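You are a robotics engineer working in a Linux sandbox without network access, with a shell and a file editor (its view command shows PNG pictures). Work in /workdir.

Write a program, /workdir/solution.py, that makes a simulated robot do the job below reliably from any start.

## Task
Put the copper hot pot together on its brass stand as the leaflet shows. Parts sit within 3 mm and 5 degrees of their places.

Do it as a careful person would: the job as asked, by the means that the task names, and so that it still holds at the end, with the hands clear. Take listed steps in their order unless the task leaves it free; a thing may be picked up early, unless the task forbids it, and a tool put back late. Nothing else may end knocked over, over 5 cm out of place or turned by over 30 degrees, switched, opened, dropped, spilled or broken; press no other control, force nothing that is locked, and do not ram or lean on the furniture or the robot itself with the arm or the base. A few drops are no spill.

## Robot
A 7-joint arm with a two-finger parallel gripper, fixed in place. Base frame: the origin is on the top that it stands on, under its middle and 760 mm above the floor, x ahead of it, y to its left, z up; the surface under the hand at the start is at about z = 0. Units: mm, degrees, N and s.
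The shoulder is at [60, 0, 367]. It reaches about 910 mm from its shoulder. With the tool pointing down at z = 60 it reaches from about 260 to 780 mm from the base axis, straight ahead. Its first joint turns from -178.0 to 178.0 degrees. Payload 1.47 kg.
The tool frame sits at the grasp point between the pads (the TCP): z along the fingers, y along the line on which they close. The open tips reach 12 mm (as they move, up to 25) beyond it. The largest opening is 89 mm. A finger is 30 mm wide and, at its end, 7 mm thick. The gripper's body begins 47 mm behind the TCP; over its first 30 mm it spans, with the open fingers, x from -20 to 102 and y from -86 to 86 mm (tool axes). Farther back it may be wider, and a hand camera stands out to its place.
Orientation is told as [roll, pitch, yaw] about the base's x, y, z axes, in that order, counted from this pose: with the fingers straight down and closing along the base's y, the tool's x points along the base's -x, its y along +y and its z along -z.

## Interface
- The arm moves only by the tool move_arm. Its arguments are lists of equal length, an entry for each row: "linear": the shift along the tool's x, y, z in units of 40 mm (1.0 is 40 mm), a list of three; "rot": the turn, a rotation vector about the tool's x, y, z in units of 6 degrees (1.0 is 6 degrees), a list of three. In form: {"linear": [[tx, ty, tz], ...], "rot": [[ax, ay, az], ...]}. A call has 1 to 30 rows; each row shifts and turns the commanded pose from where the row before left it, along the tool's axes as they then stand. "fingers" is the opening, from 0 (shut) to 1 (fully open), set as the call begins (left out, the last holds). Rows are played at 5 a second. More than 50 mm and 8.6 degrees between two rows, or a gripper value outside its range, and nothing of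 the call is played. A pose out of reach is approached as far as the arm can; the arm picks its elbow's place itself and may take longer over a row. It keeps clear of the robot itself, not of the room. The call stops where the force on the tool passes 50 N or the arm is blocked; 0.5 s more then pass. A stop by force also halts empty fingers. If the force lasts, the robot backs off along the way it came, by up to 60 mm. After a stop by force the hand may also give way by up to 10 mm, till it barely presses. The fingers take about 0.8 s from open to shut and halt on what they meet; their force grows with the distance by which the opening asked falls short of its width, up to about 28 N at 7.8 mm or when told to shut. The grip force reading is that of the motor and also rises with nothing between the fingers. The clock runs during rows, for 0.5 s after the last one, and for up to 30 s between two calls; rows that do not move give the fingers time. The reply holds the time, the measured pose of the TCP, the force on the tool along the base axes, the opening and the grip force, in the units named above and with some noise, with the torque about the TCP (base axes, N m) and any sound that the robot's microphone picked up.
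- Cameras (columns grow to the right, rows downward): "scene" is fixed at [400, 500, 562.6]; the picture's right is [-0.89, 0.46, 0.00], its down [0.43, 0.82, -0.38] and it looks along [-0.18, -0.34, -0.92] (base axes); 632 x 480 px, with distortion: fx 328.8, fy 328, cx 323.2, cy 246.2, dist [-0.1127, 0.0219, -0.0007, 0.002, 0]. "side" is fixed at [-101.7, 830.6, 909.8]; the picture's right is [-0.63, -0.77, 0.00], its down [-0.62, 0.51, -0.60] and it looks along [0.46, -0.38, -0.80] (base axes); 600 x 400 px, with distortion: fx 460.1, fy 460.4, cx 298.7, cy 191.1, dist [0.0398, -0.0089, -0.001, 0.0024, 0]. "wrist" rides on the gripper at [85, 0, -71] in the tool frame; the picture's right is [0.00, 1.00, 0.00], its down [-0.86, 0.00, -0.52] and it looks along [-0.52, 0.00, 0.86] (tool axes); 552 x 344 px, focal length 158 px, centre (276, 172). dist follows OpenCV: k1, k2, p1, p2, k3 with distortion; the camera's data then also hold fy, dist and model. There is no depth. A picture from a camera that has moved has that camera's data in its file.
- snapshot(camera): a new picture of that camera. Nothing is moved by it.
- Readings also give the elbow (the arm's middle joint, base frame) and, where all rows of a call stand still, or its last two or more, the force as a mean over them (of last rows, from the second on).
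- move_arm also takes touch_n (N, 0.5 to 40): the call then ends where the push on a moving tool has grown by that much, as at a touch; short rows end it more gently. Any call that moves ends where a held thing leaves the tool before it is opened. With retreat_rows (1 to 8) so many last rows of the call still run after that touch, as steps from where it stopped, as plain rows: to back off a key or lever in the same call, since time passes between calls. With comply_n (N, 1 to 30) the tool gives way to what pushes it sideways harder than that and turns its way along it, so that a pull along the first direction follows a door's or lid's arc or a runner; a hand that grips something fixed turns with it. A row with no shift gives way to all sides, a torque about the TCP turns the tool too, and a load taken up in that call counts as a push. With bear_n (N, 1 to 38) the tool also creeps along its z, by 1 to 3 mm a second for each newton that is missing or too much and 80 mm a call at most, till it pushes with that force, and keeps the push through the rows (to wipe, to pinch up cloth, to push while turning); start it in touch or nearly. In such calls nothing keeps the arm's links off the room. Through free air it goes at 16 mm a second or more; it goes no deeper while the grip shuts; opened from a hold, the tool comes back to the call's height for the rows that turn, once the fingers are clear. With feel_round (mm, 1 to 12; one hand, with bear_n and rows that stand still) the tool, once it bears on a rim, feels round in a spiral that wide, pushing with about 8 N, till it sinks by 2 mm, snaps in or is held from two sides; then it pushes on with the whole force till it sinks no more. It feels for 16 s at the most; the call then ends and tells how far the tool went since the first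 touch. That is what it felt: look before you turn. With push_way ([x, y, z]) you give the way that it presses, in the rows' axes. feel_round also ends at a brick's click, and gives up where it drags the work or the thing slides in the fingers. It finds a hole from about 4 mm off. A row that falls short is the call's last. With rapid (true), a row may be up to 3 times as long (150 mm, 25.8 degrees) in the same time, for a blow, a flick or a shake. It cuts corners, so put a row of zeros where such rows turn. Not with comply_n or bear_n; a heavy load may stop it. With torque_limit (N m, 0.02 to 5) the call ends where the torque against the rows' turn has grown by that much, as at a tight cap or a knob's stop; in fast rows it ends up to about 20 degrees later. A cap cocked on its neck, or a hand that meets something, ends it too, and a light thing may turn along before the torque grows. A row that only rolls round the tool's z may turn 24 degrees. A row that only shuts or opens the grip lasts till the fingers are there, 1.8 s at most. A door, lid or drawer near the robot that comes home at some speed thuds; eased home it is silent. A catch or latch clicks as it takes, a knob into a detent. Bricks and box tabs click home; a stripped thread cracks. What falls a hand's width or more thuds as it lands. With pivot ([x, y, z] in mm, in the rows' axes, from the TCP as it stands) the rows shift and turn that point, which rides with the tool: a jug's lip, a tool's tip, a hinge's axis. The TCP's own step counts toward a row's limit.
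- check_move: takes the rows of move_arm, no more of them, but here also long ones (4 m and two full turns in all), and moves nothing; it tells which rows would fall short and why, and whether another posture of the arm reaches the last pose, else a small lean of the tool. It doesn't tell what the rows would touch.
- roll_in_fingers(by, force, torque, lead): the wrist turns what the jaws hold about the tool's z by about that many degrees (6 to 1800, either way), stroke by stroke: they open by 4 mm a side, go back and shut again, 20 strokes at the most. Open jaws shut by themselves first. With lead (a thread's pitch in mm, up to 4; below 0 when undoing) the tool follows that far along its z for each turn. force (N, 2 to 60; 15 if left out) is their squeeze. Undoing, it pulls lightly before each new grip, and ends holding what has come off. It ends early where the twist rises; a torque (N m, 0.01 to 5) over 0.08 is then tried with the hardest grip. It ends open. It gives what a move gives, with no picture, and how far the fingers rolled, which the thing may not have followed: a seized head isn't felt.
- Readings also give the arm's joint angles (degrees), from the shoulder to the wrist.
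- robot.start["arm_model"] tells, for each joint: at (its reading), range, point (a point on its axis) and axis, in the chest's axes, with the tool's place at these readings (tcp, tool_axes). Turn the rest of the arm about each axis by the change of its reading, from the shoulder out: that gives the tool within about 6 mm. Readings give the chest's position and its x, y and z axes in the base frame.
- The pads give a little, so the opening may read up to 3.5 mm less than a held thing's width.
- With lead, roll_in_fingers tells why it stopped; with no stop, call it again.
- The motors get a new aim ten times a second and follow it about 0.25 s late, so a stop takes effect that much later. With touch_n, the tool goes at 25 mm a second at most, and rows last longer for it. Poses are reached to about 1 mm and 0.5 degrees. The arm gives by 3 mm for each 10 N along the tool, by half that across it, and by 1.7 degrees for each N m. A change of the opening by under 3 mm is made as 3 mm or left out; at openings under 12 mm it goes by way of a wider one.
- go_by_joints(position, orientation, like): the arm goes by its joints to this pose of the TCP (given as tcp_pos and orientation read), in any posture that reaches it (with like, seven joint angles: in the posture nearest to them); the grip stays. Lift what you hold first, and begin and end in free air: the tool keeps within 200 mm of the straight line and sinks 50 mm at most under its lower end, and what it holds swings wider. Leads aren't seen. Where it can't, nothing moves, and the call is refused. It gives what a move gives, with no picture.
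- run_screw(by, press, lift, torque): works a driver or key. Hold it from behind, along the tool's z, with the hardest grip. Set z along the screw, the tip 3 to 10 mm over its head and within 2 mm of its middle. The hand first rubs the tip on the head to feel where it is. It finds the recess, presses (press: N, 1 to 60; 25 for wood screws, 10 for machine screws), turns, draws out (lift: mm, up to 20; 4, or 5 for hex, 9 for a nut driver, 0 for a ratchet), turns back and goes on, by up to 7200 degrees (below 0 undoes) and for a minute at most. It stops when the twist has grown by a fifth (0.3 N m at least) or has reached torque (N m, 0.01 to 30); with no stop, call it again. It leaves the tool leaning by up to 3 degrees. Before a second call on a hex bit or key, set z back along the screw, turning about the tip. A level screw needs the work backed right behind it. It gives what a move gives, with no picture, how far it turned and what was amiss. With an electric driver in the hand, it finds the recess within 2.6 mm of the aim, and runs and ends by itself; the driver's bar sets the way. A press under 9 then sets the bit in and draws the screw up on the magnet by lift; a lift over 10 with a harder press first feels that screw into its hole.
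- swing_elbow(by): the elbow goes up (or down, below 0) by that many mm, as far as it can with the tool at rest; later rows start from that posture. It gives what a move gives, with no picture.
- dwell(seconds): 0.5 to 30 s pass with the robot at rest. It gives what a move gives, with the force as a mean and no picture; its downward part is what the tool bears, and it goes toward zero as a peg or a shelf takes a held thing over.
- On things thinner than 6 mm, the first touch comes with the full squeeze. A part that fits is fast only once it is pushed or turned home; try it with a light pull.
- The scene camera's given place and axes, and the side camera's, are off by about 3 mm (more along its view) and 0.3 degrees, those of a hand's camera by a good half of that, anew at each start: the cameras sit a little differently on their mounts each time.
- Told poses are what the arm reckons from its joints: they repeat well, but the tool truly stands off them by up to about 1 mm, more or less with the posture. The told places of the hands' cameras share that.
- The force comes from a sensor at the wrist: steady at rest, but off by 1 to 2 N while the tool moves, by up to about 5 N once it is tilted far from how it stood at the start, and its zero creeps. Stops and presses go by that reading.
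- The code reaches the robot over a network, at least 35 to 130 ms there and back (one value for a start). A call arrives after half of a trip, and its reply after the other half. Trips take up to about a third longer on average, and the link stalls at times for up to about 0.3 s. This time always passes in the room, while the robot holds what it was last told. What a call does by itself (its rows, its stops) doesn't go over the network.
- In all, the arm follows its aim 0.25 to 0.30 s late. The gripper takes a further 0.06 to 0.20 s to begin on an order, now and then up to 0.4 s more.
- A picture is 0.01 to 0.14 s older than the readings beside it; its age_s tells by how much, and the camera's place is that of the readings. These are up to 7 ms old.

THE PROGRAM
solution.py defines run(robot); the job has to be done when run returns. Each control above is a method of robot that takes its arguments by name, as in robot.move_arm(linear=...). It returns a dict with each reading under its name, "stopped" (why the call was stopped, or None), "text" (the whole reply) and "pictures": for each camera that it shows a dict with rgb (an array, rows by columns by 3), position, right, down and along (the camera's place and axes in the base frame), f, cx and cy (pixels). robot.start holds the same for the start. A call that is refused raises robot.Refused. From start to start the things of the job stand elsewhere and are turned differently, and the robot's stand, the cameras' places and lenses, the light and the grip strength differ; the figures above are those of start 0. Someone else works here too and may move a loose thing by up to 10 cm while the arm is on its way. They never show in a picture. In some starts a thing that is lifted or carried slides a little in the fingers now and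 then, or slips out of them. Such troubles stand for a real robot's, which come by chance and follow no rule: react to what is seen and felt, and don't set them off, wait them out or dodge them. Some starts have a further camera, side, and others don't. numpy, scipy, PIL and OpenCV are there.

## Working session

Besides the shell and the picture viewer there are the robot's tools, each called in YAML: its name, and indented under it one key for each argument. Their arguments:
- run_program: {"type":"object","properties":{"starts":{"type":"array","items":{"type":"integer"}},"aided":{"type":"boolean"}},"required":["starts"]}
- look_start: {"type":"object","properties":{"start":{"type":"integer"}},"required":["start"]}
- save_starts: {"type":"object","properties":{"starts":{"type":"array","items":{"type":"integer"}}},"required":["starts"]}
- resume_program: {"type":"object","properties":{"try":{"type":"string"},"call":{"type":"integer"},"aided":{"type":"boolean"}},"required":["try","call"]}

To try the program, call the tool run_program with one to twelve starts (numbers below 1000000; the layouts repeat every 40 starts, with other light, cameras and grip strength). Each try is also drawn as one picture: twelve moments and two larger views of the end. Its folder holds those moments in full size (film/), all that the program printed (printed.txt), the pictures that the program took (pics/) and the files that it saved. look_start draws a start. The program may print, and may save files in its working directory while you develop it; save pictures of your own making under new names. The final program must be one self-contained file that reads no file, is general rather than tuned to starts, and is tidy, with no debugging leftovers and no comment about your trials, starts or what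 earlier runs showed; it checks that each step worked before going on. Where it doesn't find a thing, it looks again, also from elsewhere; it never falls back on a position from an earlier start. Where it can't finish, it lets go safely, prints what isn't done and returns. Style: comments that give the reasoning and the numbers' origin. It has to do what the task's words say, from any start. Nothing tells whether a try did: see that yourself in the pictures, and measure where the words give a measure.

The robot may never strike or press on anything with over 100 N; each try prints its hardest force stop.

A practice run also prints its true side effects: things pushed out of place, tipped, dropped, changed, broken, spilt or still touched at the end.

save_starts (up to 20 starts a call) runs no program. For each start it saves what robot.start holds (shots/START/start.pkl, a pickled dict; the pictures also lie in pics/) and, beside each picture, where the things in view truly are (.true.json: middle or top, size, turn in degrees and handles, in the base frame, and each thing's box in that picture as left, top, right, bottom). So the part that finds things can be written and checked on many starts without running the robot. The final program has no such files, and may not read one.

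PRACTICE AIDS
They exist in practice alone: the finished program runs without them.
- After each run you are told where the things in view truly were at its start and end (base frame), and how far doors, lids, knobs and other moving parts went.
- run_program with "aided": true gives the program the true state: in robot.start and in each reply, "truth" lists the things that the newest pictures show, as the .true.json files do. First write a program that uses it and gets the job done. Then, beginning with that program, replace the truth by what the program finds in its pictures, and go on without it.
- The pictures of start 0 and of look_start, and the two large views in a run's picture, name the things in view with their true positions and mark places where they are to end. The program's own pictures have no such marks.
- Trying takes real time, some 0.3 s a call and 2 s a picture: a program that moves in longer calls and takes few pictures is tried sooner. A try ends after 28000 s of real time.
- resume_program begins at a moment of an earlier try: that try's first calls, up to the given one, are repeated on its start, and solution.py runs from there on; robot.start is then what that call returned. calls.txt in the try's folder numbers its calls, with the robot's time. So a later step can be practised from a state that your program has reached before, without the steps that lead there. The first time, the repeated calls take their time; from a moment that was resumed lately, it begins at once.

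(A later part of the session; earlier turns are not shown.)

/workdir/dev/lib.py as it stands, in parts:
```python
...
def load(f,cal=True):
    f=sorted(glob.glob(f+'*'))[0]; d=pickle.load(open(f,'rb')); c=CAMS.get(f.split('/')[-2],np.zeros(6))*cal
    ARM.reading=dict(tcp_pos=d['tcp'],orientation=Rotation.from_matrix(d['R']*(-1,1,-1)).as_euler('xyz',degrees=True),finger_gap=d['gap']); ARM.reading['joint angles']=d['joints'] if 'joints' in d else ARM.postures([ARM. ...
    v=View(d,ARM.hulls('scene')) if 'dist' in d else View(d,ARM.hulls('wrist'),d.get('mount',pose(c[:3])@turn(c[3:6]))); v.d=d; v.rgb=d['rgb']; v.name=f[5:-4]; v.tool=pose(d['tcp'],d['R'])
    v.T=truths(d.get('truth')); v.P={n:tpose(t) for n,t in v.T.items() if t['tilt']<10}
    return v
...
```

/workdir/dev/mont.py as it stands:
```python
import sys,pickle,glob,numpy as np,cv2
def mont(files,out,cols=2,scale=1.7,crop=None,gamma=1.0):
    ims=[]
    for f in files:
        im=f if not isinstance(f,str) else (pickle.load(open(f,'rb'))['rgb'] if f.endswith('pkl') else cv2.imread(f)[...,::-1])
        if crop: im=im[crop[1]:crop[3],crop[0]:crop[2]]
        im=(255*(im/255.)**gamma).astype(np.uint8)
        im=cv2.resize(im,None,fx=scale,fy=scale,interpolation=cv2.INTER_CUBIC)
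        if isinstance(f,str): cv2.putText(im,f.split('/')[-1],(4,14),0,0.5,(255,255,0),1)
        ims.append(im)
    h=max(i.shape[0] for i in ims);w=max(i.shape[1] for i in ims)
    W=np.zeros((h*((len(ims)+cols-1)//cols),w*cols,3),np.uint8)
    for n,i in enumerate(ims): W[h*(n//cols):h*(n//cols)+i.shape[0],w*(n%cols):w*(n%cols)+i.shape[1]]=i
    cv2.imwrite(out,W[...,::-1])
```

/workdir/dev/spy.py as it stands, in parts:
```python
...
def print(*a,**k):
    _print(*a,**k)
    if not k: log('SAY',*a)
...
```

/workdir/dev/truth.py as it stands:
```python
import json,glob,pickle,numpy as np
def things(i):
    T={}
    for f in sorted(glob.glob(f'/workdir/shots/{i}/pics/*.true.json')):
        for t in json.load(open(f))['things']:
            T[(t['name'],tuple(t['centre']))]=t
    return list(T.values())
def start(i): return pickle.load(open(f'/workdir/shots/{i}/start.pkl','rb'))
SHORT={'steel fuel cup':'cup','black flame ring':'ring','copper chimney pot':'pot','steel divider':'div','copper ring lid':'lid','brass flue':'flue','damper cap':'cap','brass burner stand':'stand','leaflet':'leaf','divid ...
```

View /tmp/v314.png

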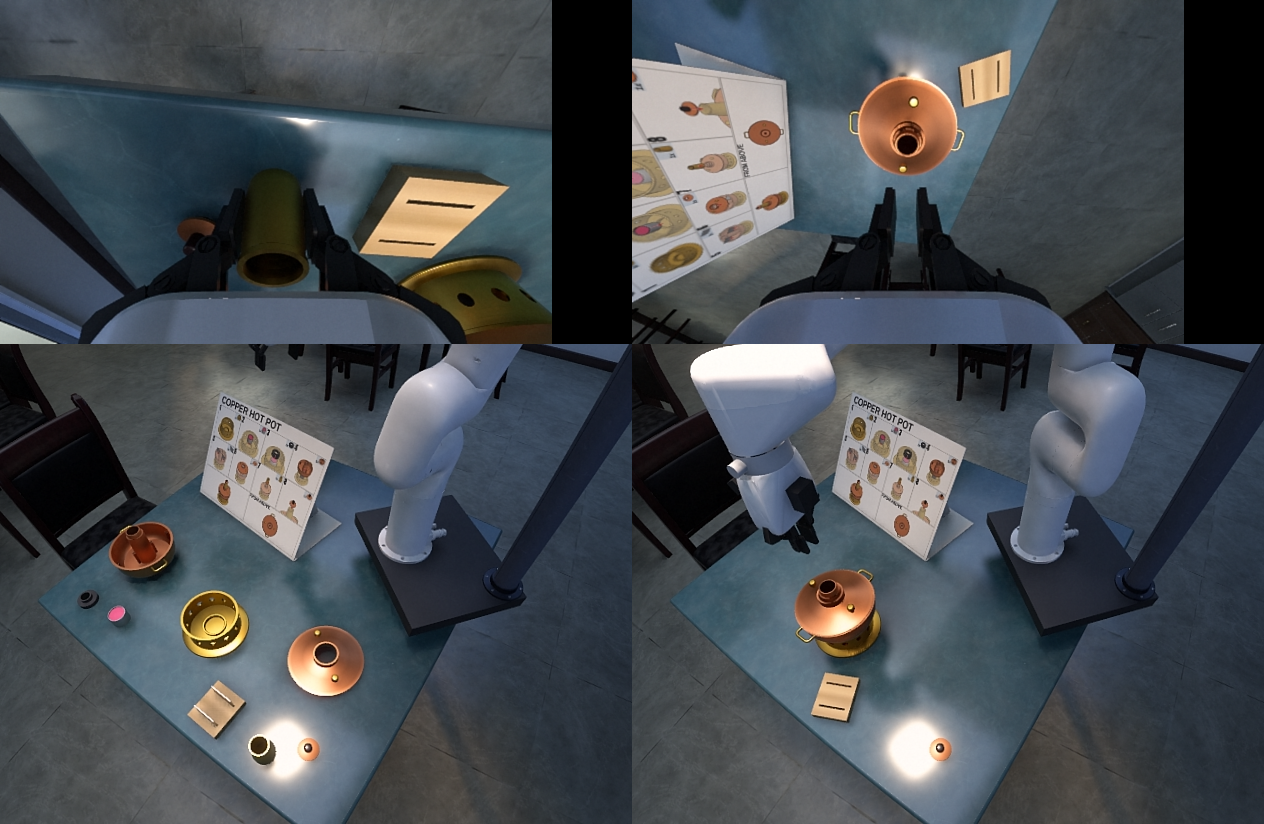

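run_program:
  starts: [316,317,318,319,320,321,322,323,324,325,326,327]
  aided: false

```text
start 316: the program ran to its end; ended at 1363 s after 376 calls; force stops 0; side effects: none; picture: runs/034_start316/film.png
truly, at the start (base frame, mm): steel fuel cup middle [761.0, 162.0, 15.0], turned -158.0 degrees; black flame ring middle [876.0, 44.0, 10.0], turned 138.0 degrees; copper chimney pot middle [740.0, -87.0, 56.0], turned 148.0 degrees; steel divider middle [612.0, 336.0, 27.0], turned -33.0 degrees; steel divider middle [586.0, 296.0, 27.0], turned 147.0 degrees; copper ring lid middle [371.0, 198.0, 19.0], turned 125.0 degrees; brass flue middle [495.0, 276.0, 33.0], turned 38.0 degrees; damper cap middle [419.0, 443.0, 15.0], turned -140.0 degrees; leaflet middle [421.0, -228.0, 133.0], turned 146.0 degrees; brass burner stand middle [601.0, 112.0, 29.0], turned 130.0 degrees
truly, at the end (base frame, mm): steel fuel cup middle [602.0, 112.0, 23.0], turned -161.0 degrees; black flame ring middle [602.0, 113.0, 40.0], turned -152.0 degrees; copper chimney pot middle [602.0, 112.0, 106.0], turned 129.0 degrees; steel divider middle [633.0, 73.0, 83.0], turned -51.0 degrees; steel divider middle [584.0, 294.0, 27.0], turned 147.0 degrees; copper ring lid middle [371.0, 198.0, 19.0], turned 125.0 degrees; brass flue middle [495.0, 276.0, 33.0], turned 38.0 degrees; damper cap middle [419.0, 443.0, 15.0], turned -140.0 degrees; brass burner stand middle [601.0, 112.0, 29.0], turned 130.0 degrees; divider rack middle [599.0, 315.0, 9.0], turned 147.0 degrees; leaflet middle [421.0, -228.0, 133.0], turned 146.0 degrees
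The cup has slid by 3 mm in the fingers.
The ring has slid by 6 mm in the fingers.
The pot has slid by 3 mm in the fingers.
Setback with the second divider: the held thing left the tool.
Stopped: the second divider is nowhere to be seen. Not done: second divider, lid, flue, cap.

start 317: the program ran to its end; ended at 682 s after 280 calls; force stops 0; side effects: none; picture: runs/034_start317/film.png
truly, at the start (base frame, mm): steel fuel cup middle [758.0, 137.0, 15.0], turned -124.0 degrees; black flame ring middle [886.0, 25.0, 10.0], turned -90.0 degrees; copper chimney pot middle [776.0, -109.0, 56.0], turned 147.0 degrees; steel divider middle [598.0, 290.0, 27.0], turned -77.0 degrees; steel divider middle [552.0, 279.0, 27.0], turned 103.0 degrees; copper ring lid middle [366.0, 167.0, 19.0], turned 154.0 degrees; brass flue middle [349.0, 396.0, 33.0], turned -101.0 degrees; damper cap middle [466.0, 368.0, 15.0], turned 150.0 degrees; divider rack middle [575.0, 285.0, 9.0], turned 103.0 degrees; brass burner stand middle [601.0, 112.0, 29.0], turned 130.0 degrees
truly, at the end (base frame, mm): steel fuel cup middle [602.0, 112.0, 23.0], turned -132.0 degrees; black flame ring middle [602.0, 112.0, 40.0], turned -80.0 degrees; copper chimney pot middle [600.0, 113.0, 106.0], turned 131.0 degrees; steel divider middle [567.0, 152.0, 83.0], turned 130.0 degrees; steel divider middle [633.0, 75.0, 83.0], turned -50.0 degrees; copper ring lid middle [601.0, 113.0, 123.0], turned 131.0 degrees; brass flue middle [601.0, 113.0, 183.0], turned -151.0 degrees; damper cap middle [601.0, 113.0, 223.0], turned 115.0 degrees; brass burner stand middle [601.0, 112.0, 29.0], turned 130.0 degrees; divider rack middle [573.0, 284.0, 9.0], turned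 104.0 degrees
Setback with the cup: the held thing left the tool.
The cup has slid by 2 mm in the fingers.
Setback with the ring: the hand can't get at the ring.
The lid has slid by 5 mm in the fingers.
The hot pot is put together.

start 318: the program ran to its end; ended at 498 s after 208 calls; force stops 0; side effects: none; picture: runs/034_start318/film.png
truly, at the start (base frame, mm): steel fuel cup middle [351.0, 326.0, 15.0], turned 11.0 degrees; black flame ring middle [533.0, 597.0, 10.0], turned -97.0 degrees; copper chimney pot middle [618.0, 436.0, 56.0], turned -78.0 degrees; steel divider middle [245.0, 681.0, 27.0], turned -14.0 degrees; steel divider middle [233.0, 634.0, 27.0], turned 166.0 degrees; copper ring lid middle [50.0, 474.0, 19.0], turned -148.0 degrees; brass flue middle [215.0, 395.0, 33.0], turned 25.0 degrees; damper cap middle [98.0, 671.0, 15.0], turned -76.0 degrees; leaflet middle [471.0, 133.0, 133.0], turned 172.0 degrees; brass burner stand middle [346.0, 504.0, 29.0], turned 175.0 degrees
truly, at the end (base frame, mm): steel fuel cup middle [346.0, 503.0, 23.0], turned 21.0 degrees; black flame ring middle [346.0, 504.0, 40.0], turned -87.0 degrees; copper chimney pot middle [346.0, 505.0, 106.0], turned -5.0 degrees; steel divider middle [396.0, 500.0, 83.0], turned -5.0 degrees; steel divider middle [296.0, 509.0, 83.0], turned 175.0 degrees; copper ring lid middle [346.0, 504.0, 123.0], turned 175.0 degrees; brass flue middle [346.0, 505.0, 183.0], turned -11.0 degrees; damper cap middle [346.0, 505.0, 223.0], turned -111.0 degrees; brass burner stand middle [346.0, 504.0, 29.0], turned 175.0 degrees; divider rack middle [239.0, 658.0, 9.0], turned 166.0 degrees
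The hot pot is put together.

start 319: the program ran to its end; ended at 592 s after 254 calls; force stops 0; side effects: none; picture: runs/034_start319/film.png
truly, at the start (base frame, mm): steel fuel cup middle [429.0, -513.0, 15.0], turned -40.0 degrees; black flame ring middle [386.0, -665.0, 10.0], turned 12.0 degrees; copper chimney pot middle [238.0, -511.0, 56.0], turned 88.0 degrees; steel divider middle [457.0, -129.0, 27.0], turned -98.0 degrees; steel divider middle [409.0, -123.0, 27.0], turned 82.0 degrees; copper ring lid middle [253.0, -41.0, 19.0], turned 153.0 degrees; brass flue middle [449.0, -295.0, 33.0], turned -124.0 degrees; damper cap middle [429.0, 55.0, 15.0], turned -150.0 degrees; leaflet middle [-107.0, -382.0, 133.0], turned 98.0 degrees; brass burner stand middle [304.0, -296.0, 29.0], turned 85.0 degrees
truly, at the end (base frame, mm): steel fuel cup middle [304.0, -296.0, 23.0], turned -30.0 degrees; black flame ring middle [304.0, -295.0, 40.0], turned 23.0 degrees; copper chimney pot middle [303.0, -296.0, 106.0], turned 85.0 degrees; steel divider middle [309.0, -245.0, 83.0], turned 85.0 degrees; steel divider middle [299.0, -345.0, 83.0], turned -95.0 degrees; copper ring lid middle [304.0, -296.0, 123.0], turned 85.0 degrees; brass flue middle [304.0, -296.0, 183.0], turned -175.0 degrees; damper cap middle [304.0, -295.0, 223.0], turned 144.0 degrees; brass burner stand middle [304.0, -296.0, 29.0], turned 85.0 degrees; divider rack middle [434.0, -126.0, 9.0], turned 82.0 degrees
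Setback with the pot: the held thing left the tool.
The lid has slid by 7 mm in the fingers.
The cap has slid by 8 mm in the fingers.
The hot pot is put together.

start 320: the program ran to its end; ended at 499 s after 211 calls; force stops 0; side effects: none; picture: runs/034_start320/film.png
truly, at the start (base frame, mm): steel fuel cup middle [477.0, 539.0, 15.0], turned 91.0 degrees; black flame ring middle [607.0, 538.0, 10.0], turned 108.0 degrees; copper chimney pot middle [578.0, 330.0, 56.0], turned 172.0 degrees; steel divider middle [215.0, 578.0, 27.0], turned -13.0 degrees; steel divider middle [204.0, 532.0, 27.0], turned 167.0 degrees; copper ring lid middle [98.0, 348.0, 19.0], turned 64.0 degrees; brass flue middle [113.0, 535.0, 33.0], turned 174.0 degrees; damper cap middle [298.0, 560.0, 15.0], turned 4.0 degrees; divider rack middle [209.0, 555.0, 9.0], turned 167.0 degrees; brass burner stand middle [346.0, 404.0, 29.0], turned 175.0 degrees
truly, at the end (base frame, mm): steel fuel cup middle [346.0, 404.0, 23.0], turned 101.0 degrees; black flame ring middle [347.0, 404.0, 40.0], turned 118.0 degrees; copper chimney pot middle [346.0, 404.0, 106.0], turned 175.0 degrees; steel divider middle [296.0, 408.0, 83.0], turned 175.0 degrees; steel divider middle [395.0, 399.0, 83.0], turned -6.0 degrees; copper ring lid middle [346.0, 404.0, 123.0], turned -5.0 degrees; brass flue middle [346.0, 404.0, 183.0], turned 138.0 degrees; damper cap middle [346.0, 404.0, 223.0], turned -31.0 degrees; brass burner stand middle [346.0, 404.0, 29.0], turned 175.0 degrees; divider rack middle [209.0, 554.0, 9.0], turned 167.0 degrees
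The ring has slid by 2 mm in the fingers.
The pot has moved by 75 mm.
The hot pot is put together.

start 321: the program ran to its end; ended at 540 s after 218 calls; force stops 0; side effects: none; picture: runs/034_start321/film.png
truly, at the start (base frame, mm): steel fuel cup middle [601.0, -106.0, 15.0], turned 38.0 degrees; black flame ring middle [712.0, 56.0, 10.0], turned -97.0 degrees; copper chimney pot middle [796.0, -154.0, 56.0], turned -128.0 degrees; steel divider middle [563.0, 248.0, 27.0], turned -73.0 degrees; steel divider middle [517.0, 234.0, 27.0], turned 107.0 degrees; copper ring lid middle [311.0, 202.0, 19.0], turned 154.0 degrees; brass flue middle [600.0, 160.0, 33.0], turned -116.0 degrees; damper cap middle [433.0, 414.0, 15.0], turned -163.0 degrees; divider rack middle [540.0, 241.0, 9.0], turned 107.0 degrees
truly, at the end (base frame, mm): steel fuel cup middle [531.0, 41.0, 23.0], turned 73.0 degrees; black flame ring middle [532.0, 41.0, 40.0], turned -88.0 degrees; copper chimney pot middle [531.0, 41.0, 106.0], turned -50.0 degrees; steel divider middle [499.0, 80.0, 83.0], turned 130.0 degrees; steel divider middle [563.0, 2.0, 83.0], turned -50.0 degrees; copper ring lid middle [530.0, 41.0, 123.0], turned 129.0 degrees; brass flue middle [531.0, 42.0, 183.0], turned -170.0 degrees; damper cap middle [530.0, 42.0, 223.0], turned 162.0 degrees; brass burner stand middle [530.0, 41.0, 29.0], turned 130.0 degrees; divider rack middle [541.0, 242.0, 9.0], turned 107.0 degrees; leaflet middle [385.0, -239.0, 133.0], turned 138.0 degrees
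The cup has moved by 53 mm.
The hot pot is put together.

start 322: the program ran to its end; ended at 494 s after 218 calls; force stops 0; side effects: none; picture: runs/034_start322/film.png
truly, at the start (base frame, mm): steel fuel cup middle [439.0, -570.0, 15.0], turned 93.0 degrees; black flame ring middle [399.0, -444.0, 10.0], turned 36.0 degrees; copper chimney pot middle [260.0, -587.0, 56.0], turned 85.0 degrees; steel divider middle [470.0, -177.0, 27.0], turned -109.0 degrees; steel divider middle [424.0, -162.0, 27.0], turned 71.0 degrees; copper ring lid middle [256.0, -89.0, 19.0], turned -97.0 degrees; brass flue middle [436.0, -273.0, 33.0], turned -162.0 degrees; damper cap middle [486.0, -31.0, 15.0], turned 116.0 degrees; divider rack middle [447.0, -169.0, 9.0], turned 71.0 degrees; brass burner stand middle [304.0, -296.0, 29.0], turned 85.0 degrees
truly, at the end (base frame, mm): steel fuel cup middle [304.0, -297.0, 23.0], turned 104.0 degrees; black flame ring middle [304.0, -297.0, 40.0], turned 46.0 degrees; copper chimney pot middle [304.0, -297.0, 106.0], turned 84.0 degrees; steel divider middle [309.0, -248.0, 83.0], turned 84.0 degrees; steel divider middle [299.0, -347.0, 83.0], turned -96.0 degrees; copper ring lid middle [305.0, -296.0, 123.0], turned -95.0 degrees; brass flue middle [305.0, -297.0, 183.0], turned 146.0 degrees; damper cap middle [305.0, -298.0, 223.0], turned 65.0 degrees; brass burner stand middle [304.0, -296.0, 29.0], turned 85.0 degrees; divider rack middle [447.0, -169.0, 9.0], turned 71.0 degrees
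The cup has slid by 2 mm in the fingers.
The hot pot is put together.

start 323: the program ran to its end; ended at 553 s after 238 calls; force stops 0; side effects: none; picture: runs/034_start323/film.png
truly, at the start (base frame, mm): steel fuel cup middle [674.0, 105.0, 15.0], turned -19.0 degrees; black flame ring middle [627.0, -57.0, 10.0], turned 65.0 degrees; copper chimney pot middle [692.0, -201.0, 56.0], turned 131.0 degrees; steel divider middle [515.0, 232.0, 27.0], turned -29.0 degrees; steel divider middle [492.0, 190.0, 27.0], turned 151.0 degrees; copper ring lid middle [260.0, 167.0, 19.0], turned -45.0 degrees; brass flue middle [404.0, 288.0, 33.0], turned 118.0 degrees; damper cap middle [617.0, 149.0, 15.0], turned -137.0 degrees; divider rack middle [504.0, 211.0, 9.0], turned 151.0 degrees; brass burner stand middle [530.0, 41.0, 29.0], turned 130.0 degrees
truly, at the end (base frame, mm): steel fuel cup middle [531.0, 41.0, 23.0], turned -24.0 degrees; black flame ring middle [531.0, 42.0, 40.0], turned 87.0 degrees; copper chimney pot middle [530.0, 42.0, 106.0], turned 131.0 degrees; steel divider middle [496.0, 80.0, 83.0], turned 131.0 degrees; steel divider middle [562.0, 4.0, 83.0], turned -48.0 degrees; copper ring lid middle [529.0, 42.0, 123.0], turned -49.0 degrees; brass flue middle [530.0, 42.0, 183.0], turned 82.0 degrees; damper cap middle [531.0, 41.0, 223.0], turned -172.0 degrees; brass burner stand middle [530.0, 41.0, 29.0], turned 130.0 degrees; divider rack middle [503.0, 211.0, 9.0], turned 152.0 degrees; leaflet middle [372.0, -281.0, 133.0], turned 123.0 degrees
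The ring has slid by 1 mm in the fingers.
The pot has moved by 51 mm.
The cap has slid by 2 mm in the fingers.
The hot pot is put together.

start 324: the program ran to its end; ended at 543 s after 233 calls; force stops 0; side effects: none; picture: runs/034_start324/film.png
truly, at the start (base frame, mm): steel fuel cup middle [373.0, 643.0, 15.0], turned -68.0 degrees; black flame ring middle [545.0, 638.0, 10.0], turned 74.0 degrees; copper chimney pot middle [603.0, 433.0, 56.0], turned -175.0 degrees; steel divider middle [215.0, 680.0, 27.0], turned 10.0 degrees; steel divider middle [224.0, 632.0, 27.0], turned -170.0 degrees; copper ring lid middle [29.0, 413.0, 19.0], turned -155.0 degrees; brass flue middle [74.0, 595.0, 33.0], turned -148.0 degrees; damper cap middle [247.0, 361.0, 15.0], turned 107.0 degrees; leaflet middle [424.0, 177.0, 133.0], turned -171.0 degrees
truly, at the end (base frame, mm): steel fuel cup middle [345.0, 504.0, 23.0], turned -73.0 degrees; black flame ring middle [345.0, 504.0, 40.0], turned 81.0 degrees; copper chimney pot middle [345.0, 504.0, 106.0], turned 176.0 degrees; steel divider middle [295.0, 508.0, 83.0], turned 176.0 degrees; steel divider middle [395.0, 500.0, 83.0], turned -4.0 degrees; copper ring lid middle [345.0, 504.0, 123.0], turned 176.0 degrees; brass flue middle [346.0, 504.0, 183.0], turned 177.0 degrees; damper cap middle [346.0, 504.0, 223.0], turned 57.0 degrees; brass burner stand middle [346.0, 504.0, 29.0], turned 175.0 degrees; divider rack middle [220.0, 654.0, 9.0], turned -169.0 degrees; leaflet middle [424.0, 177.0, 133.0], turned -171.0 degrees
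The cup has slid by 1 mm in the fingers.
The ring has slid by 2 mm in the fingers.
The hot pot is put together.

start 325: the program ran to its end; ended at 512 s after 210 calls; force stops 0; side effects: none; picture: runs/034_start325/film.png
truly, at the start (base frame, mm): steel fuel cup middle [691.0, 89.0, 15.0], turned -31.0 degrees; black flame ring middle [745.0, 10.0, 10.0], turned -52.0 degrees; copper chimney pot middle [739.0, -189.0, 56.0], turned -50.0 degrees; steel divider middle [526.0, 233.0, 27.0], turned -45.0 degrees; steel divider middle [492.0, 199.0, 27.0], turned 135.0 degrees; copper ring lid middle [320.0, 274.0, 19.0], turned -114.0 degrees; brass flue middle [620.0, 184.0, 33.0], turned -106.0 degrees; damper cap middle [438.0, 404.0, 15.0], turned 154.0 degrees; brass burner stand middle [530.0, 41.0, 29.0], turned 130.0 degrees; divider rack middle [509.0, 216.0, 9.0], turned 135.0 degrees; leaflet middle [318.0, -257.0, 133.0], turned 127.0 degrees
truly, at the end (base frame, mm): steel fuel cup middle [531.0, 41.0, 23.0], turned -36.0 degrees; black flame ring middle [531.0, 40.0, 40.0], turned -57.0 degrees; copper chimney pot middle [531.0, 41.0, 106.0], turned -50.0 degrees; steel divider middle [499.0, 79.0, 83.0], turned 130.0 degrees; steel divider middle [564.0, 2.0, 83.0], turned -50.0 degrees; copper ring lid middle [532.0, 41.0, 123.0], turned 130.0 degrees; brass flue middle [531.0, 42.0, 183.0], turned -155.0 degrees; damper cap middle [532.0, 42.0, 223.0], turned 119.0 degrees; brass burner stand middle [530.0, 41.0, 29.0], turned 130.0 degrees; divider rack middle [509.0, 215.0, 9.0], turned 135.0 degrees; leaflet middle [318.0, -257.0, 133.0], turned 127.0 degrees
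The hot pot is put together.

start 326: the program ran to its end; ended at 490 s after 208 calls; force stops 0; side effects: none; picture: runs/034_start326/film.png
truly, at the start (base frame, mm): steel fuel cup middle [639.0, 155.0, 15.0], turned -96.0 degrees; black flame ring middle [775.0, -32.0, 10.0], turned 140.0 degrees; copper chimney pot middle [692.0, -197.0, 56.0], turned 109.0 degrees; steel divider middle [583.0, 228.0, 27.0], turned -52.0 degrees; steel divider middle [545.0, 198.0, 27.0], turned 128.0 degrees; copper ring lid middle [347.0, 188.0, 19.0], turned 140.0 degrees; brass flue middle [267.0, 299.0, 33.0], turned -26.0 degrees; damper cap middle [500.0, 292.0, 15.0], turned 42.0 degrees; leaflet middle [352.0, -287.0, 133.0], turned 135.0 degrees
truly, at the end (base frame, mm): steel fuel cup middle [531.0, 41.0, 23.0], turned -86.0 degrees; black flame ring middle [532.0, 41.0, 40.0], turned 149.0 degrees; copper chimney pot middle [531.0, 42.0, 106.0], turned 130.0 degrees; steel divider middle [498.0, 81.0, 83.0], turned 130.0 degrees; steel divider middle [563.0, 5.0, 83.0], turned -50.0 degrees; copper ring lid middle [530.0, 42.0, 123.0], turned 130.0 degrees; brass flue middle [530.0, 42.0, 183.0], turned -75.0 degrees; damper cap middle [531.0, 41.0, 223.0], turned 22.0 degrees; brass burner stand middle [530.0, 41.0, 29.0], turned 130.0 degrees; divider rack middle [562.0, 212.0, 9.0], turned 128.0 degrees
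The hot pot is put together.

start 327: the program ran to its end; ended at 720 s after 315 calls; force stops 0; side effects: none; picture: runs/034_start327/film.png
truly, at the start (base frame, mm): steel fuel cup middle [430.0, 555.0, 15.0], turned -104.0 degrees; black flame ring middle [572.0, 514.0, 10.0], turned -159.0 degrees; copper chimney pot middle [543.0, 339.0, 56.0], turned 174.0 degrees; steel divider middle [228.0, 563.0, 27.0], turned 4.0 degrees; steel divider middle [231.0, 515.0, 27.0], turned -176.0 degrees; copper ring lid middle [84.0, 354.0, 19.0], turned 47.0 degrees; brass flue middle [94.0, 567.0, 33.0], turned -110.0 degrees; damper cap middle [6.0, 552.0, 15.0], turned -153.0 degrees; divider rack middle [230.0, 539.0, 9.0], turned -176.0 degrees; brass burner stand middle [346.0, 404.0, 29.0], turned 175.0 degrees
truly, at the end (base frame, mm): steel fuel cup middle [347.0, 404.0, 23.0], turned -108.0 degrees; black flame ring middle [347.0, 405.0, 40.0], turned -149.0 degrees; copper chimney pot middle [346.0, 404.0, 106.0], turned 174.0 degrees; steel divider middle [296.0, 409.0, 83.0], turned 174.0 degrees; steel divider middle [395.0, 399.0, 83.0], turned -6.0 degrees; copper ring lid middle [344.0, 404.0, 123.0], turned -5.0 degrees; brass flue middle [346.0, 405.0, 183.0], turned -114.0 degrees; damper cap middle [346.0, 405.0, 223.0], turned 168.0 degrees; brass burner stand middle [346.0, 404.0, 29.0], turned 175.0 degrees; divider rack middle [230.0, 539.0, 9.0], turned -176.0 degrees
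The pot has slid by 27 mm in the fingers.
The lid has slid by 4 mm in the fingers.
The flue has moved by 81 mm.
Setback with the flue: the arm fell short.
The hot pot is put together.
```

```bash
cd /workdir && cat dev/lib.py; cat src/f_scene.py; python3 - <<'E'
import json,glob
for f in sorted(glob.glob('runs/034_start316/pics/*_wrist.json')):
    j=json.load(open(f)); print(f[-14:-11],[round(v) for v in j['position']],end='; ')
E
```

```text
import sys,pickle,glob,time,os; sys.path.insert(0,'/workdir/dev'); os.chdir('/workdir')
for f in sorted(glob.glob('/workdir/src/*.py')): exec(compile(open(f).read(),f,'exec'))
from mont import mont
from truth import SHORT
np.set_printoptions(precision=2,suppress=True,linewidth=200)
CAMS=pickle.load(open('/workdir/dev/cams.pkl','rb'))
import types,truth
ARM=Arm(types.SimpleNamespace(start=truth.start(0)))
def tpose(t): return pose(np.array(t['centre'])-Z*t['size'][2]/2)@turn(Z*t['yaw'])
def truths(L):
    T={}
    for t in L or []:
        n={'div':'first divider','leaf':'leaflet'}.get(SHORT[t['name']],SHORT[t['name']])
        T['second divider' if n in T else n]=t
    return T
def load(f,cal=True):
    f=sorted(glob.glob(f+'*'))[0]; d=pickle.load(open(f,'rb')); c=CAMS.get(f.split('/')[-2],np.zeros(6))*cal
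    ARM.reading=dict(tcp_pos=d['tcp'],orientation=Rotation.from_matrix(d['R']*(-1,1,-1)).as_euler('xyz',degrees=True),finger_gap=d['gap']); ARM.reading['joint angles']=d['joints'] if 'joints' in d else ARM.postures([ARM.tool])[0][0]
    v=View(d,ARM.hulls('scene')) if 'dist' in d else View(d,ARM.hulls('wrist'),d.get('mount',pose(c[:3])@turn(c[3:6]))); v.d=d; v.rgb=d['rgb']; v.name=f[5:-4]; v.tool=pose(d['tcp'],d['R'])
    v.T=truths(d.get('truth')); v.P={n:tpose(t) for n,t in v.T.items() if t['tilt']<10}
    return v
def oth(v,n): return [(SHAPES[m],p) for m,p in v.P.items() if m!=n]
def draw(v,items,s=4,half=None,g=.7,text='',others=[]):
    im=cv2.resize((255*(v.rgb/255.)**g).astype(np.uint8),None,fx=s,fy=s,interpolation=cv2.INTER_CUBIC)
    for n,at in items:
        for p in (v.project(v.outline(SHAPES[n],at,others)[0])+.5)*s-.5: cv2.circle(im,tuple(np.round(p).astype(int)),int(s>2),(0,255,0),-1)
    if half:
        c=v.project(moved(items[0][1],SHAPES[items[0][0]].middle)); c=np.clip(c,0,[551,343])*s; im=cv2.getRectSubPix(im,(int(2*half*s),)*2,tuple(np.round(c)+.5))
    cv2.putText(im,text,(4,14),0,.45,(255,255,0)); return im
def scene_of(v):
    s=Scene(ARM); s.at=dict(v.d['at']); s.mount=v.d['mount']; s.on,done,sq,s.ground=v.d['state']; s.on=dict(s.on)
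    j=Job.__new__(Job); j.arm=ARM; j.scene=s; j.done=done; j.square=sq; j.held=v.d['held']; ARM.aim=v.tool
    if j.held: j.grasp=inverse(v.tool)@s.at[j.held]
    return s,j
import json
def loadpic(f):
    d=json.load(open(f[:-4]+'.json')); d['rgb']=cv2.imread(f)[...,::-1].copy()
    if 'wrist' in f:
        cam=pose(d['position'],np.transpose([d[k] for k in('right','down','along')]))
        T=cam@inverse(pose((85,0,-71),np.transpose([(0,1,0),unit(np.array((-.857,0,-.515))),unit(np.array((-.515,0,.857)))])))
        ARM.reading=dict(tcp_pos=T[:3,3],orientation=Rotation.from_matrix(T[:3,:3]*(-1,1,-1)).as_euler('xyz',degrees=True),finger_gap=88.8); ARM.reading['joint angles']=ARM.postures([ARM.tool])[0][0]
    v=View(d,ARM.hulls('wrist' if 'wrist' in f else 'scene')); v.rgb=d['rgb']; return v
# --------------------------------------------------------- where things are

SURE = 0.65  # a quality that no false match comes near
SEEN = 0.42  # the least that counts as a sighting
THERE = 0.3  # the least that confirms a thing where it is expected; an empty place gives up to 0.2


def best_of(matches):
    """The best of some pairs of a quality and a pose."""
    return max([(0, None), *matches], key=lambda match: match[0])


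class Scene:
    """Every thing's pose, kept up to date from pictures."""

    def __init__(self, arm):
        self.arm, self.mount = arm, pose()
        self.at = {"pedestal": pose()}
        self.on = {}  # what a part sits in, where it doesn't stand on the table

    def look(self, camera="wrist"):
        picture = self.arm.robot.snapshot(camera=camera)["pictures"][camera]
        return View(picture, self.arm.hulls(camera), self.mount if camera == "wrist" else pose())

    def others(self, *names):
        return [(SHAPES[name], at) for name, at in self.at.items() if name not in names]

    def middle(self, name):
        return moved(self.at[name], SHAPES[name].middle)

    def bottom(self, name):
        return self.bottom(self.on[name]) if name in self.on else name

    def move(self, name, to):
        """Gives a thing a new pose; what sits in it goes along."""
        for part in [part for part, base in self.on.items() if base == name]:
            self.move(part, to @ inverse(self.at[name]) @ self.at[part])
        self.at[name] = to

    def free_slots(self, name):
        """A divider's poses in the rack's slots, which are 48 mm apart; first with the cut corner clockwise."""
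        slots = [self.at["rack"] @ turn(angle * Z) @ pose((0, y, 6)) for y in (24, -24) for angle in (0, 180)]
        taken = [at for shape, at in self.others(name) if shape is DIVIDER]
        return [slot for slot in slots if name in DIVIDERS and all(apart(slot, at) > 20 for at in taken)]

    def refit(self, name, views, *slacks, axes=np.eye(3), margin=0.1, elsewhere=()):
        """Corrects a thing's pose, and tells whether the pictures show it there.

        A later, wider slack is only used where it suits the pictures better by the margin, and
        one of the poses listed as elsewhere only where it beats the last slack by twice that.
        """
        shape, others = SHAPES[name], self.others(name)
        fits = [fit(shape, self.at[name], views, others, slack, axes) for slack in slacks]
        fits += [fit(shape, at, views, others, slacks[-1], axes) for at in elsewhere]
        if shape.fittings and len(views) > 1:
            fits = [fit(shape, face(shape, at, views, others), views, others, (0.5, 0.5, 0, 0, 0, 3)) for at in fits]
        merits = np.array([quality(shape, at, views, others) for at in fits])
        best = (merits - margin * np.r_[:len(slacks), [len(slacks) + 1] * len(elsewhere)]).argmax()
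        if merits[best] > THERE:
            self.move(name, unspun(fits[best], self.at[name]) if shape.round else fits[best])
        return merits[best] > THERE

    def best_fit(self, name, views, guesses, others, slack, allowed=lambda at: True):
        """The best that can be made of these guesses, as (quality, pose)."""
        shape, found = SHAPES[name], []
        for at in guesses:
            at = face(shape, fit(shape, at, views, others, slack), views, others)
            at = fit(shape, at, views, others, slack)
            found.append((quality(shape, at, views, others) * allowed(at), at))
            if found[-1][0] > SURE:
                break
        return best_of(found)

    def can_rest(self, name, at):
        """Whether a part could lie like this: sunk into nothing, and either level or propped by something."""
        skin = moved(at, SHAPES[name].skin)
        rooms = np.min([shape.distance(there, skin) for shape, there in self.others(name)], 0)
        level = min(abs(tilt(at) - norm(FALLS[name].rests))) < 6 and skin[:, 2].min() < 3
        return (rooms < -1).mean() < 0.1 and skin[:, 2].min() > -4 and (level or rooms.min() < 4)

    def search_table(self, name, views, centre, reach, rest=0 * X):
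        """Seeks a thing that stands on the table, or that rests there after the given turn."""
        shape, others, pitch = SHAPES[name], self.others(name), SHAPES[name].bound / 8
        guesses = guess_by_colour(shape, shape.stances([rest]), square(centre, reach, pitch), views, others)
        return self.best_fit(name, views, guesses, others, (1.5 * pitch + 2, 1.5 * pitch + 2, 0, 0, 0, 10))

    def search_fallen(self, name, views, centre, askew):
        """Seeks a part on the table or on other things near by; if askew, up to 35 degrees from how it can rest."""
        shape, others = SHAPES[name], self.others(name)
        views = [view.without(others) for view in views]
        stances, places = shape.stances(FALLS[name].rests, 10), square(centre, 90 if askew else 130, 3)
        if askew:
            leans = np.random.default_rng(0).uniform(-35, 35, (500, 3)) * (1, 1, 0)
            stances = [shape.grounded(turn(lean) @ stance) for lean, stance in zip(leans, itertools.cycle(stances))]
        tops = self.skyline(name, "leaflet", within=0)(places)
        guesses = guess_by_edges(shape, stances, np.r_[places, (places + np.outer(tops, Z))[tops > 0]], views, others)
        slack = (4, 4, 6, 10, 10, 10) if askew else (4, 4, 1, 0, 0, 8)
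        return self.best_fit(name, views, guesses, others, slack, functools.partial(self.can_rest, name))

    def shows(self, name, view):
        return quality(SHAPES[name], self.at[name], [view], self.others(name)) > THERE

    def missing(self, name, view):
        """Whether a picture should show a thing and doesn't."""
        return view.outline(SHAPES[name], self.at[name], self.others(name))[2] > 0.45 and not self.shows(name, view)

    def refresh(self, view, held=None):
        """Finds again what this picture should show and doesn't: someone may have moved it by 10 cm."""
        views = [view]
        for name in [name for name in self.at if name not in ("pedestal", held, *DIVIDERS)]:
            if not self.missing(name, view) or (name in self.on and self.shows(self.on[name], view)):
                continue
            shape, at = SHAPES[name], self.at[name]
            views[1:] = views[1:] or [self.look("scene")]
            stack = [other for other in self.at if self.bottom(other) == self.bottom(name)]
            middle, pitch = self.middle(name), shape.bound / 8
            stances = [turn(angle * Z, middle) @ at for angle in ([0] if shape.round else range(-45, 46, 15))]
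            guesses = guess_by_colour(shape, stances, square((0, 0), 120, pitch), views, self.others(*stack))
            slack = pitch + 3, pitch + 3, 0, 0, 0, 10 * (not shape.round)
            merit, now = self.best_fit(name, views, guesses, self.others(*stack), slack)
            if merit > SEEN and apart(now, at) > 12:  # less is within a far view's error
                print(f"The {name} has moved by {apart(now, at):.0f} mm.")
                self.move(self.bottom(name), now @ inverse(at) @ self.at[self.bottom(name)])

    def calibrate(self, views):
        """Finds how the hand's camera sits on its mount, from pictures of the stand taken all round."""
        start, others = self.at["stand"], self.others("stand")
        spread = np.array([1.5, 1.5, 2, 0.2, 0.2, 0.2, 4, 4, 0.5])  # the mount's stated errors, and the stand's

        def sightings(y):
            change = spread * y
            self.mount, self.at["stand"] = pose(change[:3]) @ turn(change[3:6]), pose(change[6:]) @ start
            for view in views:
                view.remount(self.mount)
            return [(view, SHAPES["stand"], self.at["stand"], others) for view in views]

        sightings(align(sightings, np.zeros(9), (5, 3, 2, 1.5)))

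    def outside(self, places):
        """How far places lie outside the ground that the things stood on, which is surely table."""
        return np.array([-cv2.pointPolygonTest(self.ground, tuple(place[:2]), True) for place in places])

    def mark_ground(self):
        feet = [moved(at, shape.skin[shape.skin[:, 2] < 10]) for shape, at in self.others("pedestal")]
        self.ground = cv2.convexHull(np.concatenate(feet)[:, :2].astype(np.float32))

    def skyline(self, *without, within=16):
        """A function that tells for points how high things stand within so many mm of them."""
        heights, cell = np.zeros((600, 600), np.float32), 4  # 1.2 m to each side, beyond the arm's reach

        def cells(points):
            return tuple(np.moveaxis(np.clip(points[..., :2] / cell + 300, 0, 599).astype(int), -1, 0))

        for shape, at in self.others(*without):
            skin = moved(at, shape.skin)
            np.maximum.at(heights, cells(skin), skin[:, 2])
        heights = cv2.dilate(heights, cv2.getStructuringElement(cv2.MORPH_ELLIPSE, (2 * within // cell + 1,) * 2))
        return lambda points: heights[cells(points)]


000 [425, -11, 424]; 005 [282, -474, 471]; 009 [552, -178, 470]; 012 [535, 222, 471]; 016 [239, 493, 470]; 024 [682, 130, 291]; 026 [589, 196, 181]; 029 [624, 31, 181]; 031 [681, 130, 181]; 035 [721, 241, 174]; 038 [764, 76, 174]; 043 [820, 180, 129]; 045 [819, 180, 130]; 056 [598, 46, 172]; 059 [598, -124, 171]; 064 [674, -38, 107]; 066 [674, -39, 107]; 069 [686, 128, 159]; 079 [592, 198, 178]; 082 [627, 32, 178]; 088 [838, 143, 145]; 092 [806, -22, 157]; 097 [880, 45, 141]; 099 [880, 45, 141]; 114 [561, 46, 161]; 118 [605, -119, 161]; 122 [659, -18, 96]; 124 [659, -17, 96]; 128 [631, 194, 170]; 136 [590, 198, 177]; 138 [626, 32, 177]; 142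 [725, 0, 231]; 144 [764, -167, 232]; 149 [823, -67, 153]; 151 [824, -67, 153]; 153 [687, 107, 239]; 160 [592, 198, 287]; 162 [626, 32, 288]; 166 [664, 404, 188]; 169 [571, 262, 188]; 174 [683, 291, 124]; 176 [683, 291, 124]; 178 [686, 9, 308]; 187 [704, 122, 286]; 189 [572, 16, 286]; 193 [546, 222, 189]; 196 [639, 364, 189]; 202 [514, 343, 124]; 204 [514, 343, 123]; 209 [500, 278, 194]; 213 [552, 171, 195]; 216 [660, 223, 195]; 219 [608, 330, 195]; 223 [519, 338, 195]; 227 [580, 234, 196]; 229 [684, 295, 196]; 231 [624, 399, 195]; 234 [634, 267, 174]; 237 [674, 154, 174]; 239 [748, 307, 174]; 241 [788, 194, 174]; 244 [617, 300, 193]; 247 [664, 189, 194]; 249 [728, 346, 193]; 251 [776, 235, 193]; 255 [549, 402, 173]; 259 [616, 302, 174]; 261 [648, 470, 174]; 263 [717, 370, 174]; 268 [400, 417, 175]; 272 [484, 331, 174]; 274 [486, 502, 174]; 276 [571, 414, 174]; 280 [503, 318, 211]; 284 [562, 213, 211]; 287 [608, 376, 211]; 289 [667, 273, 211]; 293 [306, 263, 174]; 297 [378, 167, 174]; 299 [400, 335, 174]; 301 [475, 240, 174]; 304 [414, 133, 234]; 307 [438, 16, 234]; 309 [532, 158, 234]; 311 [556, 40, 234]; 314 [608, 138, 234]; 318 [624, 18, 234]; 320 [726, 154, 235]; 322 [743, 35, 233]; 327 [500, 280, 195]; 331 [553, 170, 194]; 333 [661, 223, 194]; 336 [608, 331, 194]; 340 [520, 338, 196]; 344 [582, 232, 195]; 347 [625, 397, 194]; 349 [685, 294, 195]; 352 [634, 268, 174]; 355 [674, 153, 174]; 357 [747, 307, 174]; 359 [788, 194, 173]; 362 [617, 303, 194]; 365 [662, 191, 194]; 367 [726, 350, 194]; 369 [775, 238, 194]; 372 [549, 403, 173]; 375 [616, 303, 172]; 377 [648, 470, 174]; 379 [715, 370, 174]; 384 [400, 417, 174]; 388 [485, 330, 174]; 391 [487, 501, 174]; 393 [570, 415, 174]; 395 [305, 264, 174]; 400 [378, 167, 175]; 402 [402, 336, 174]; 404 [474, 239, 174]; 406 [414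, 134, 234]; 409 [437, 15, 234]; 412 [532, 157, 234]; 414 [556, 39, 234]; 416 [607, 138, 233]; 420 [625, 18, 235]; 422 [727, 155, 234]; 424 [742, 34, 234]; 
```

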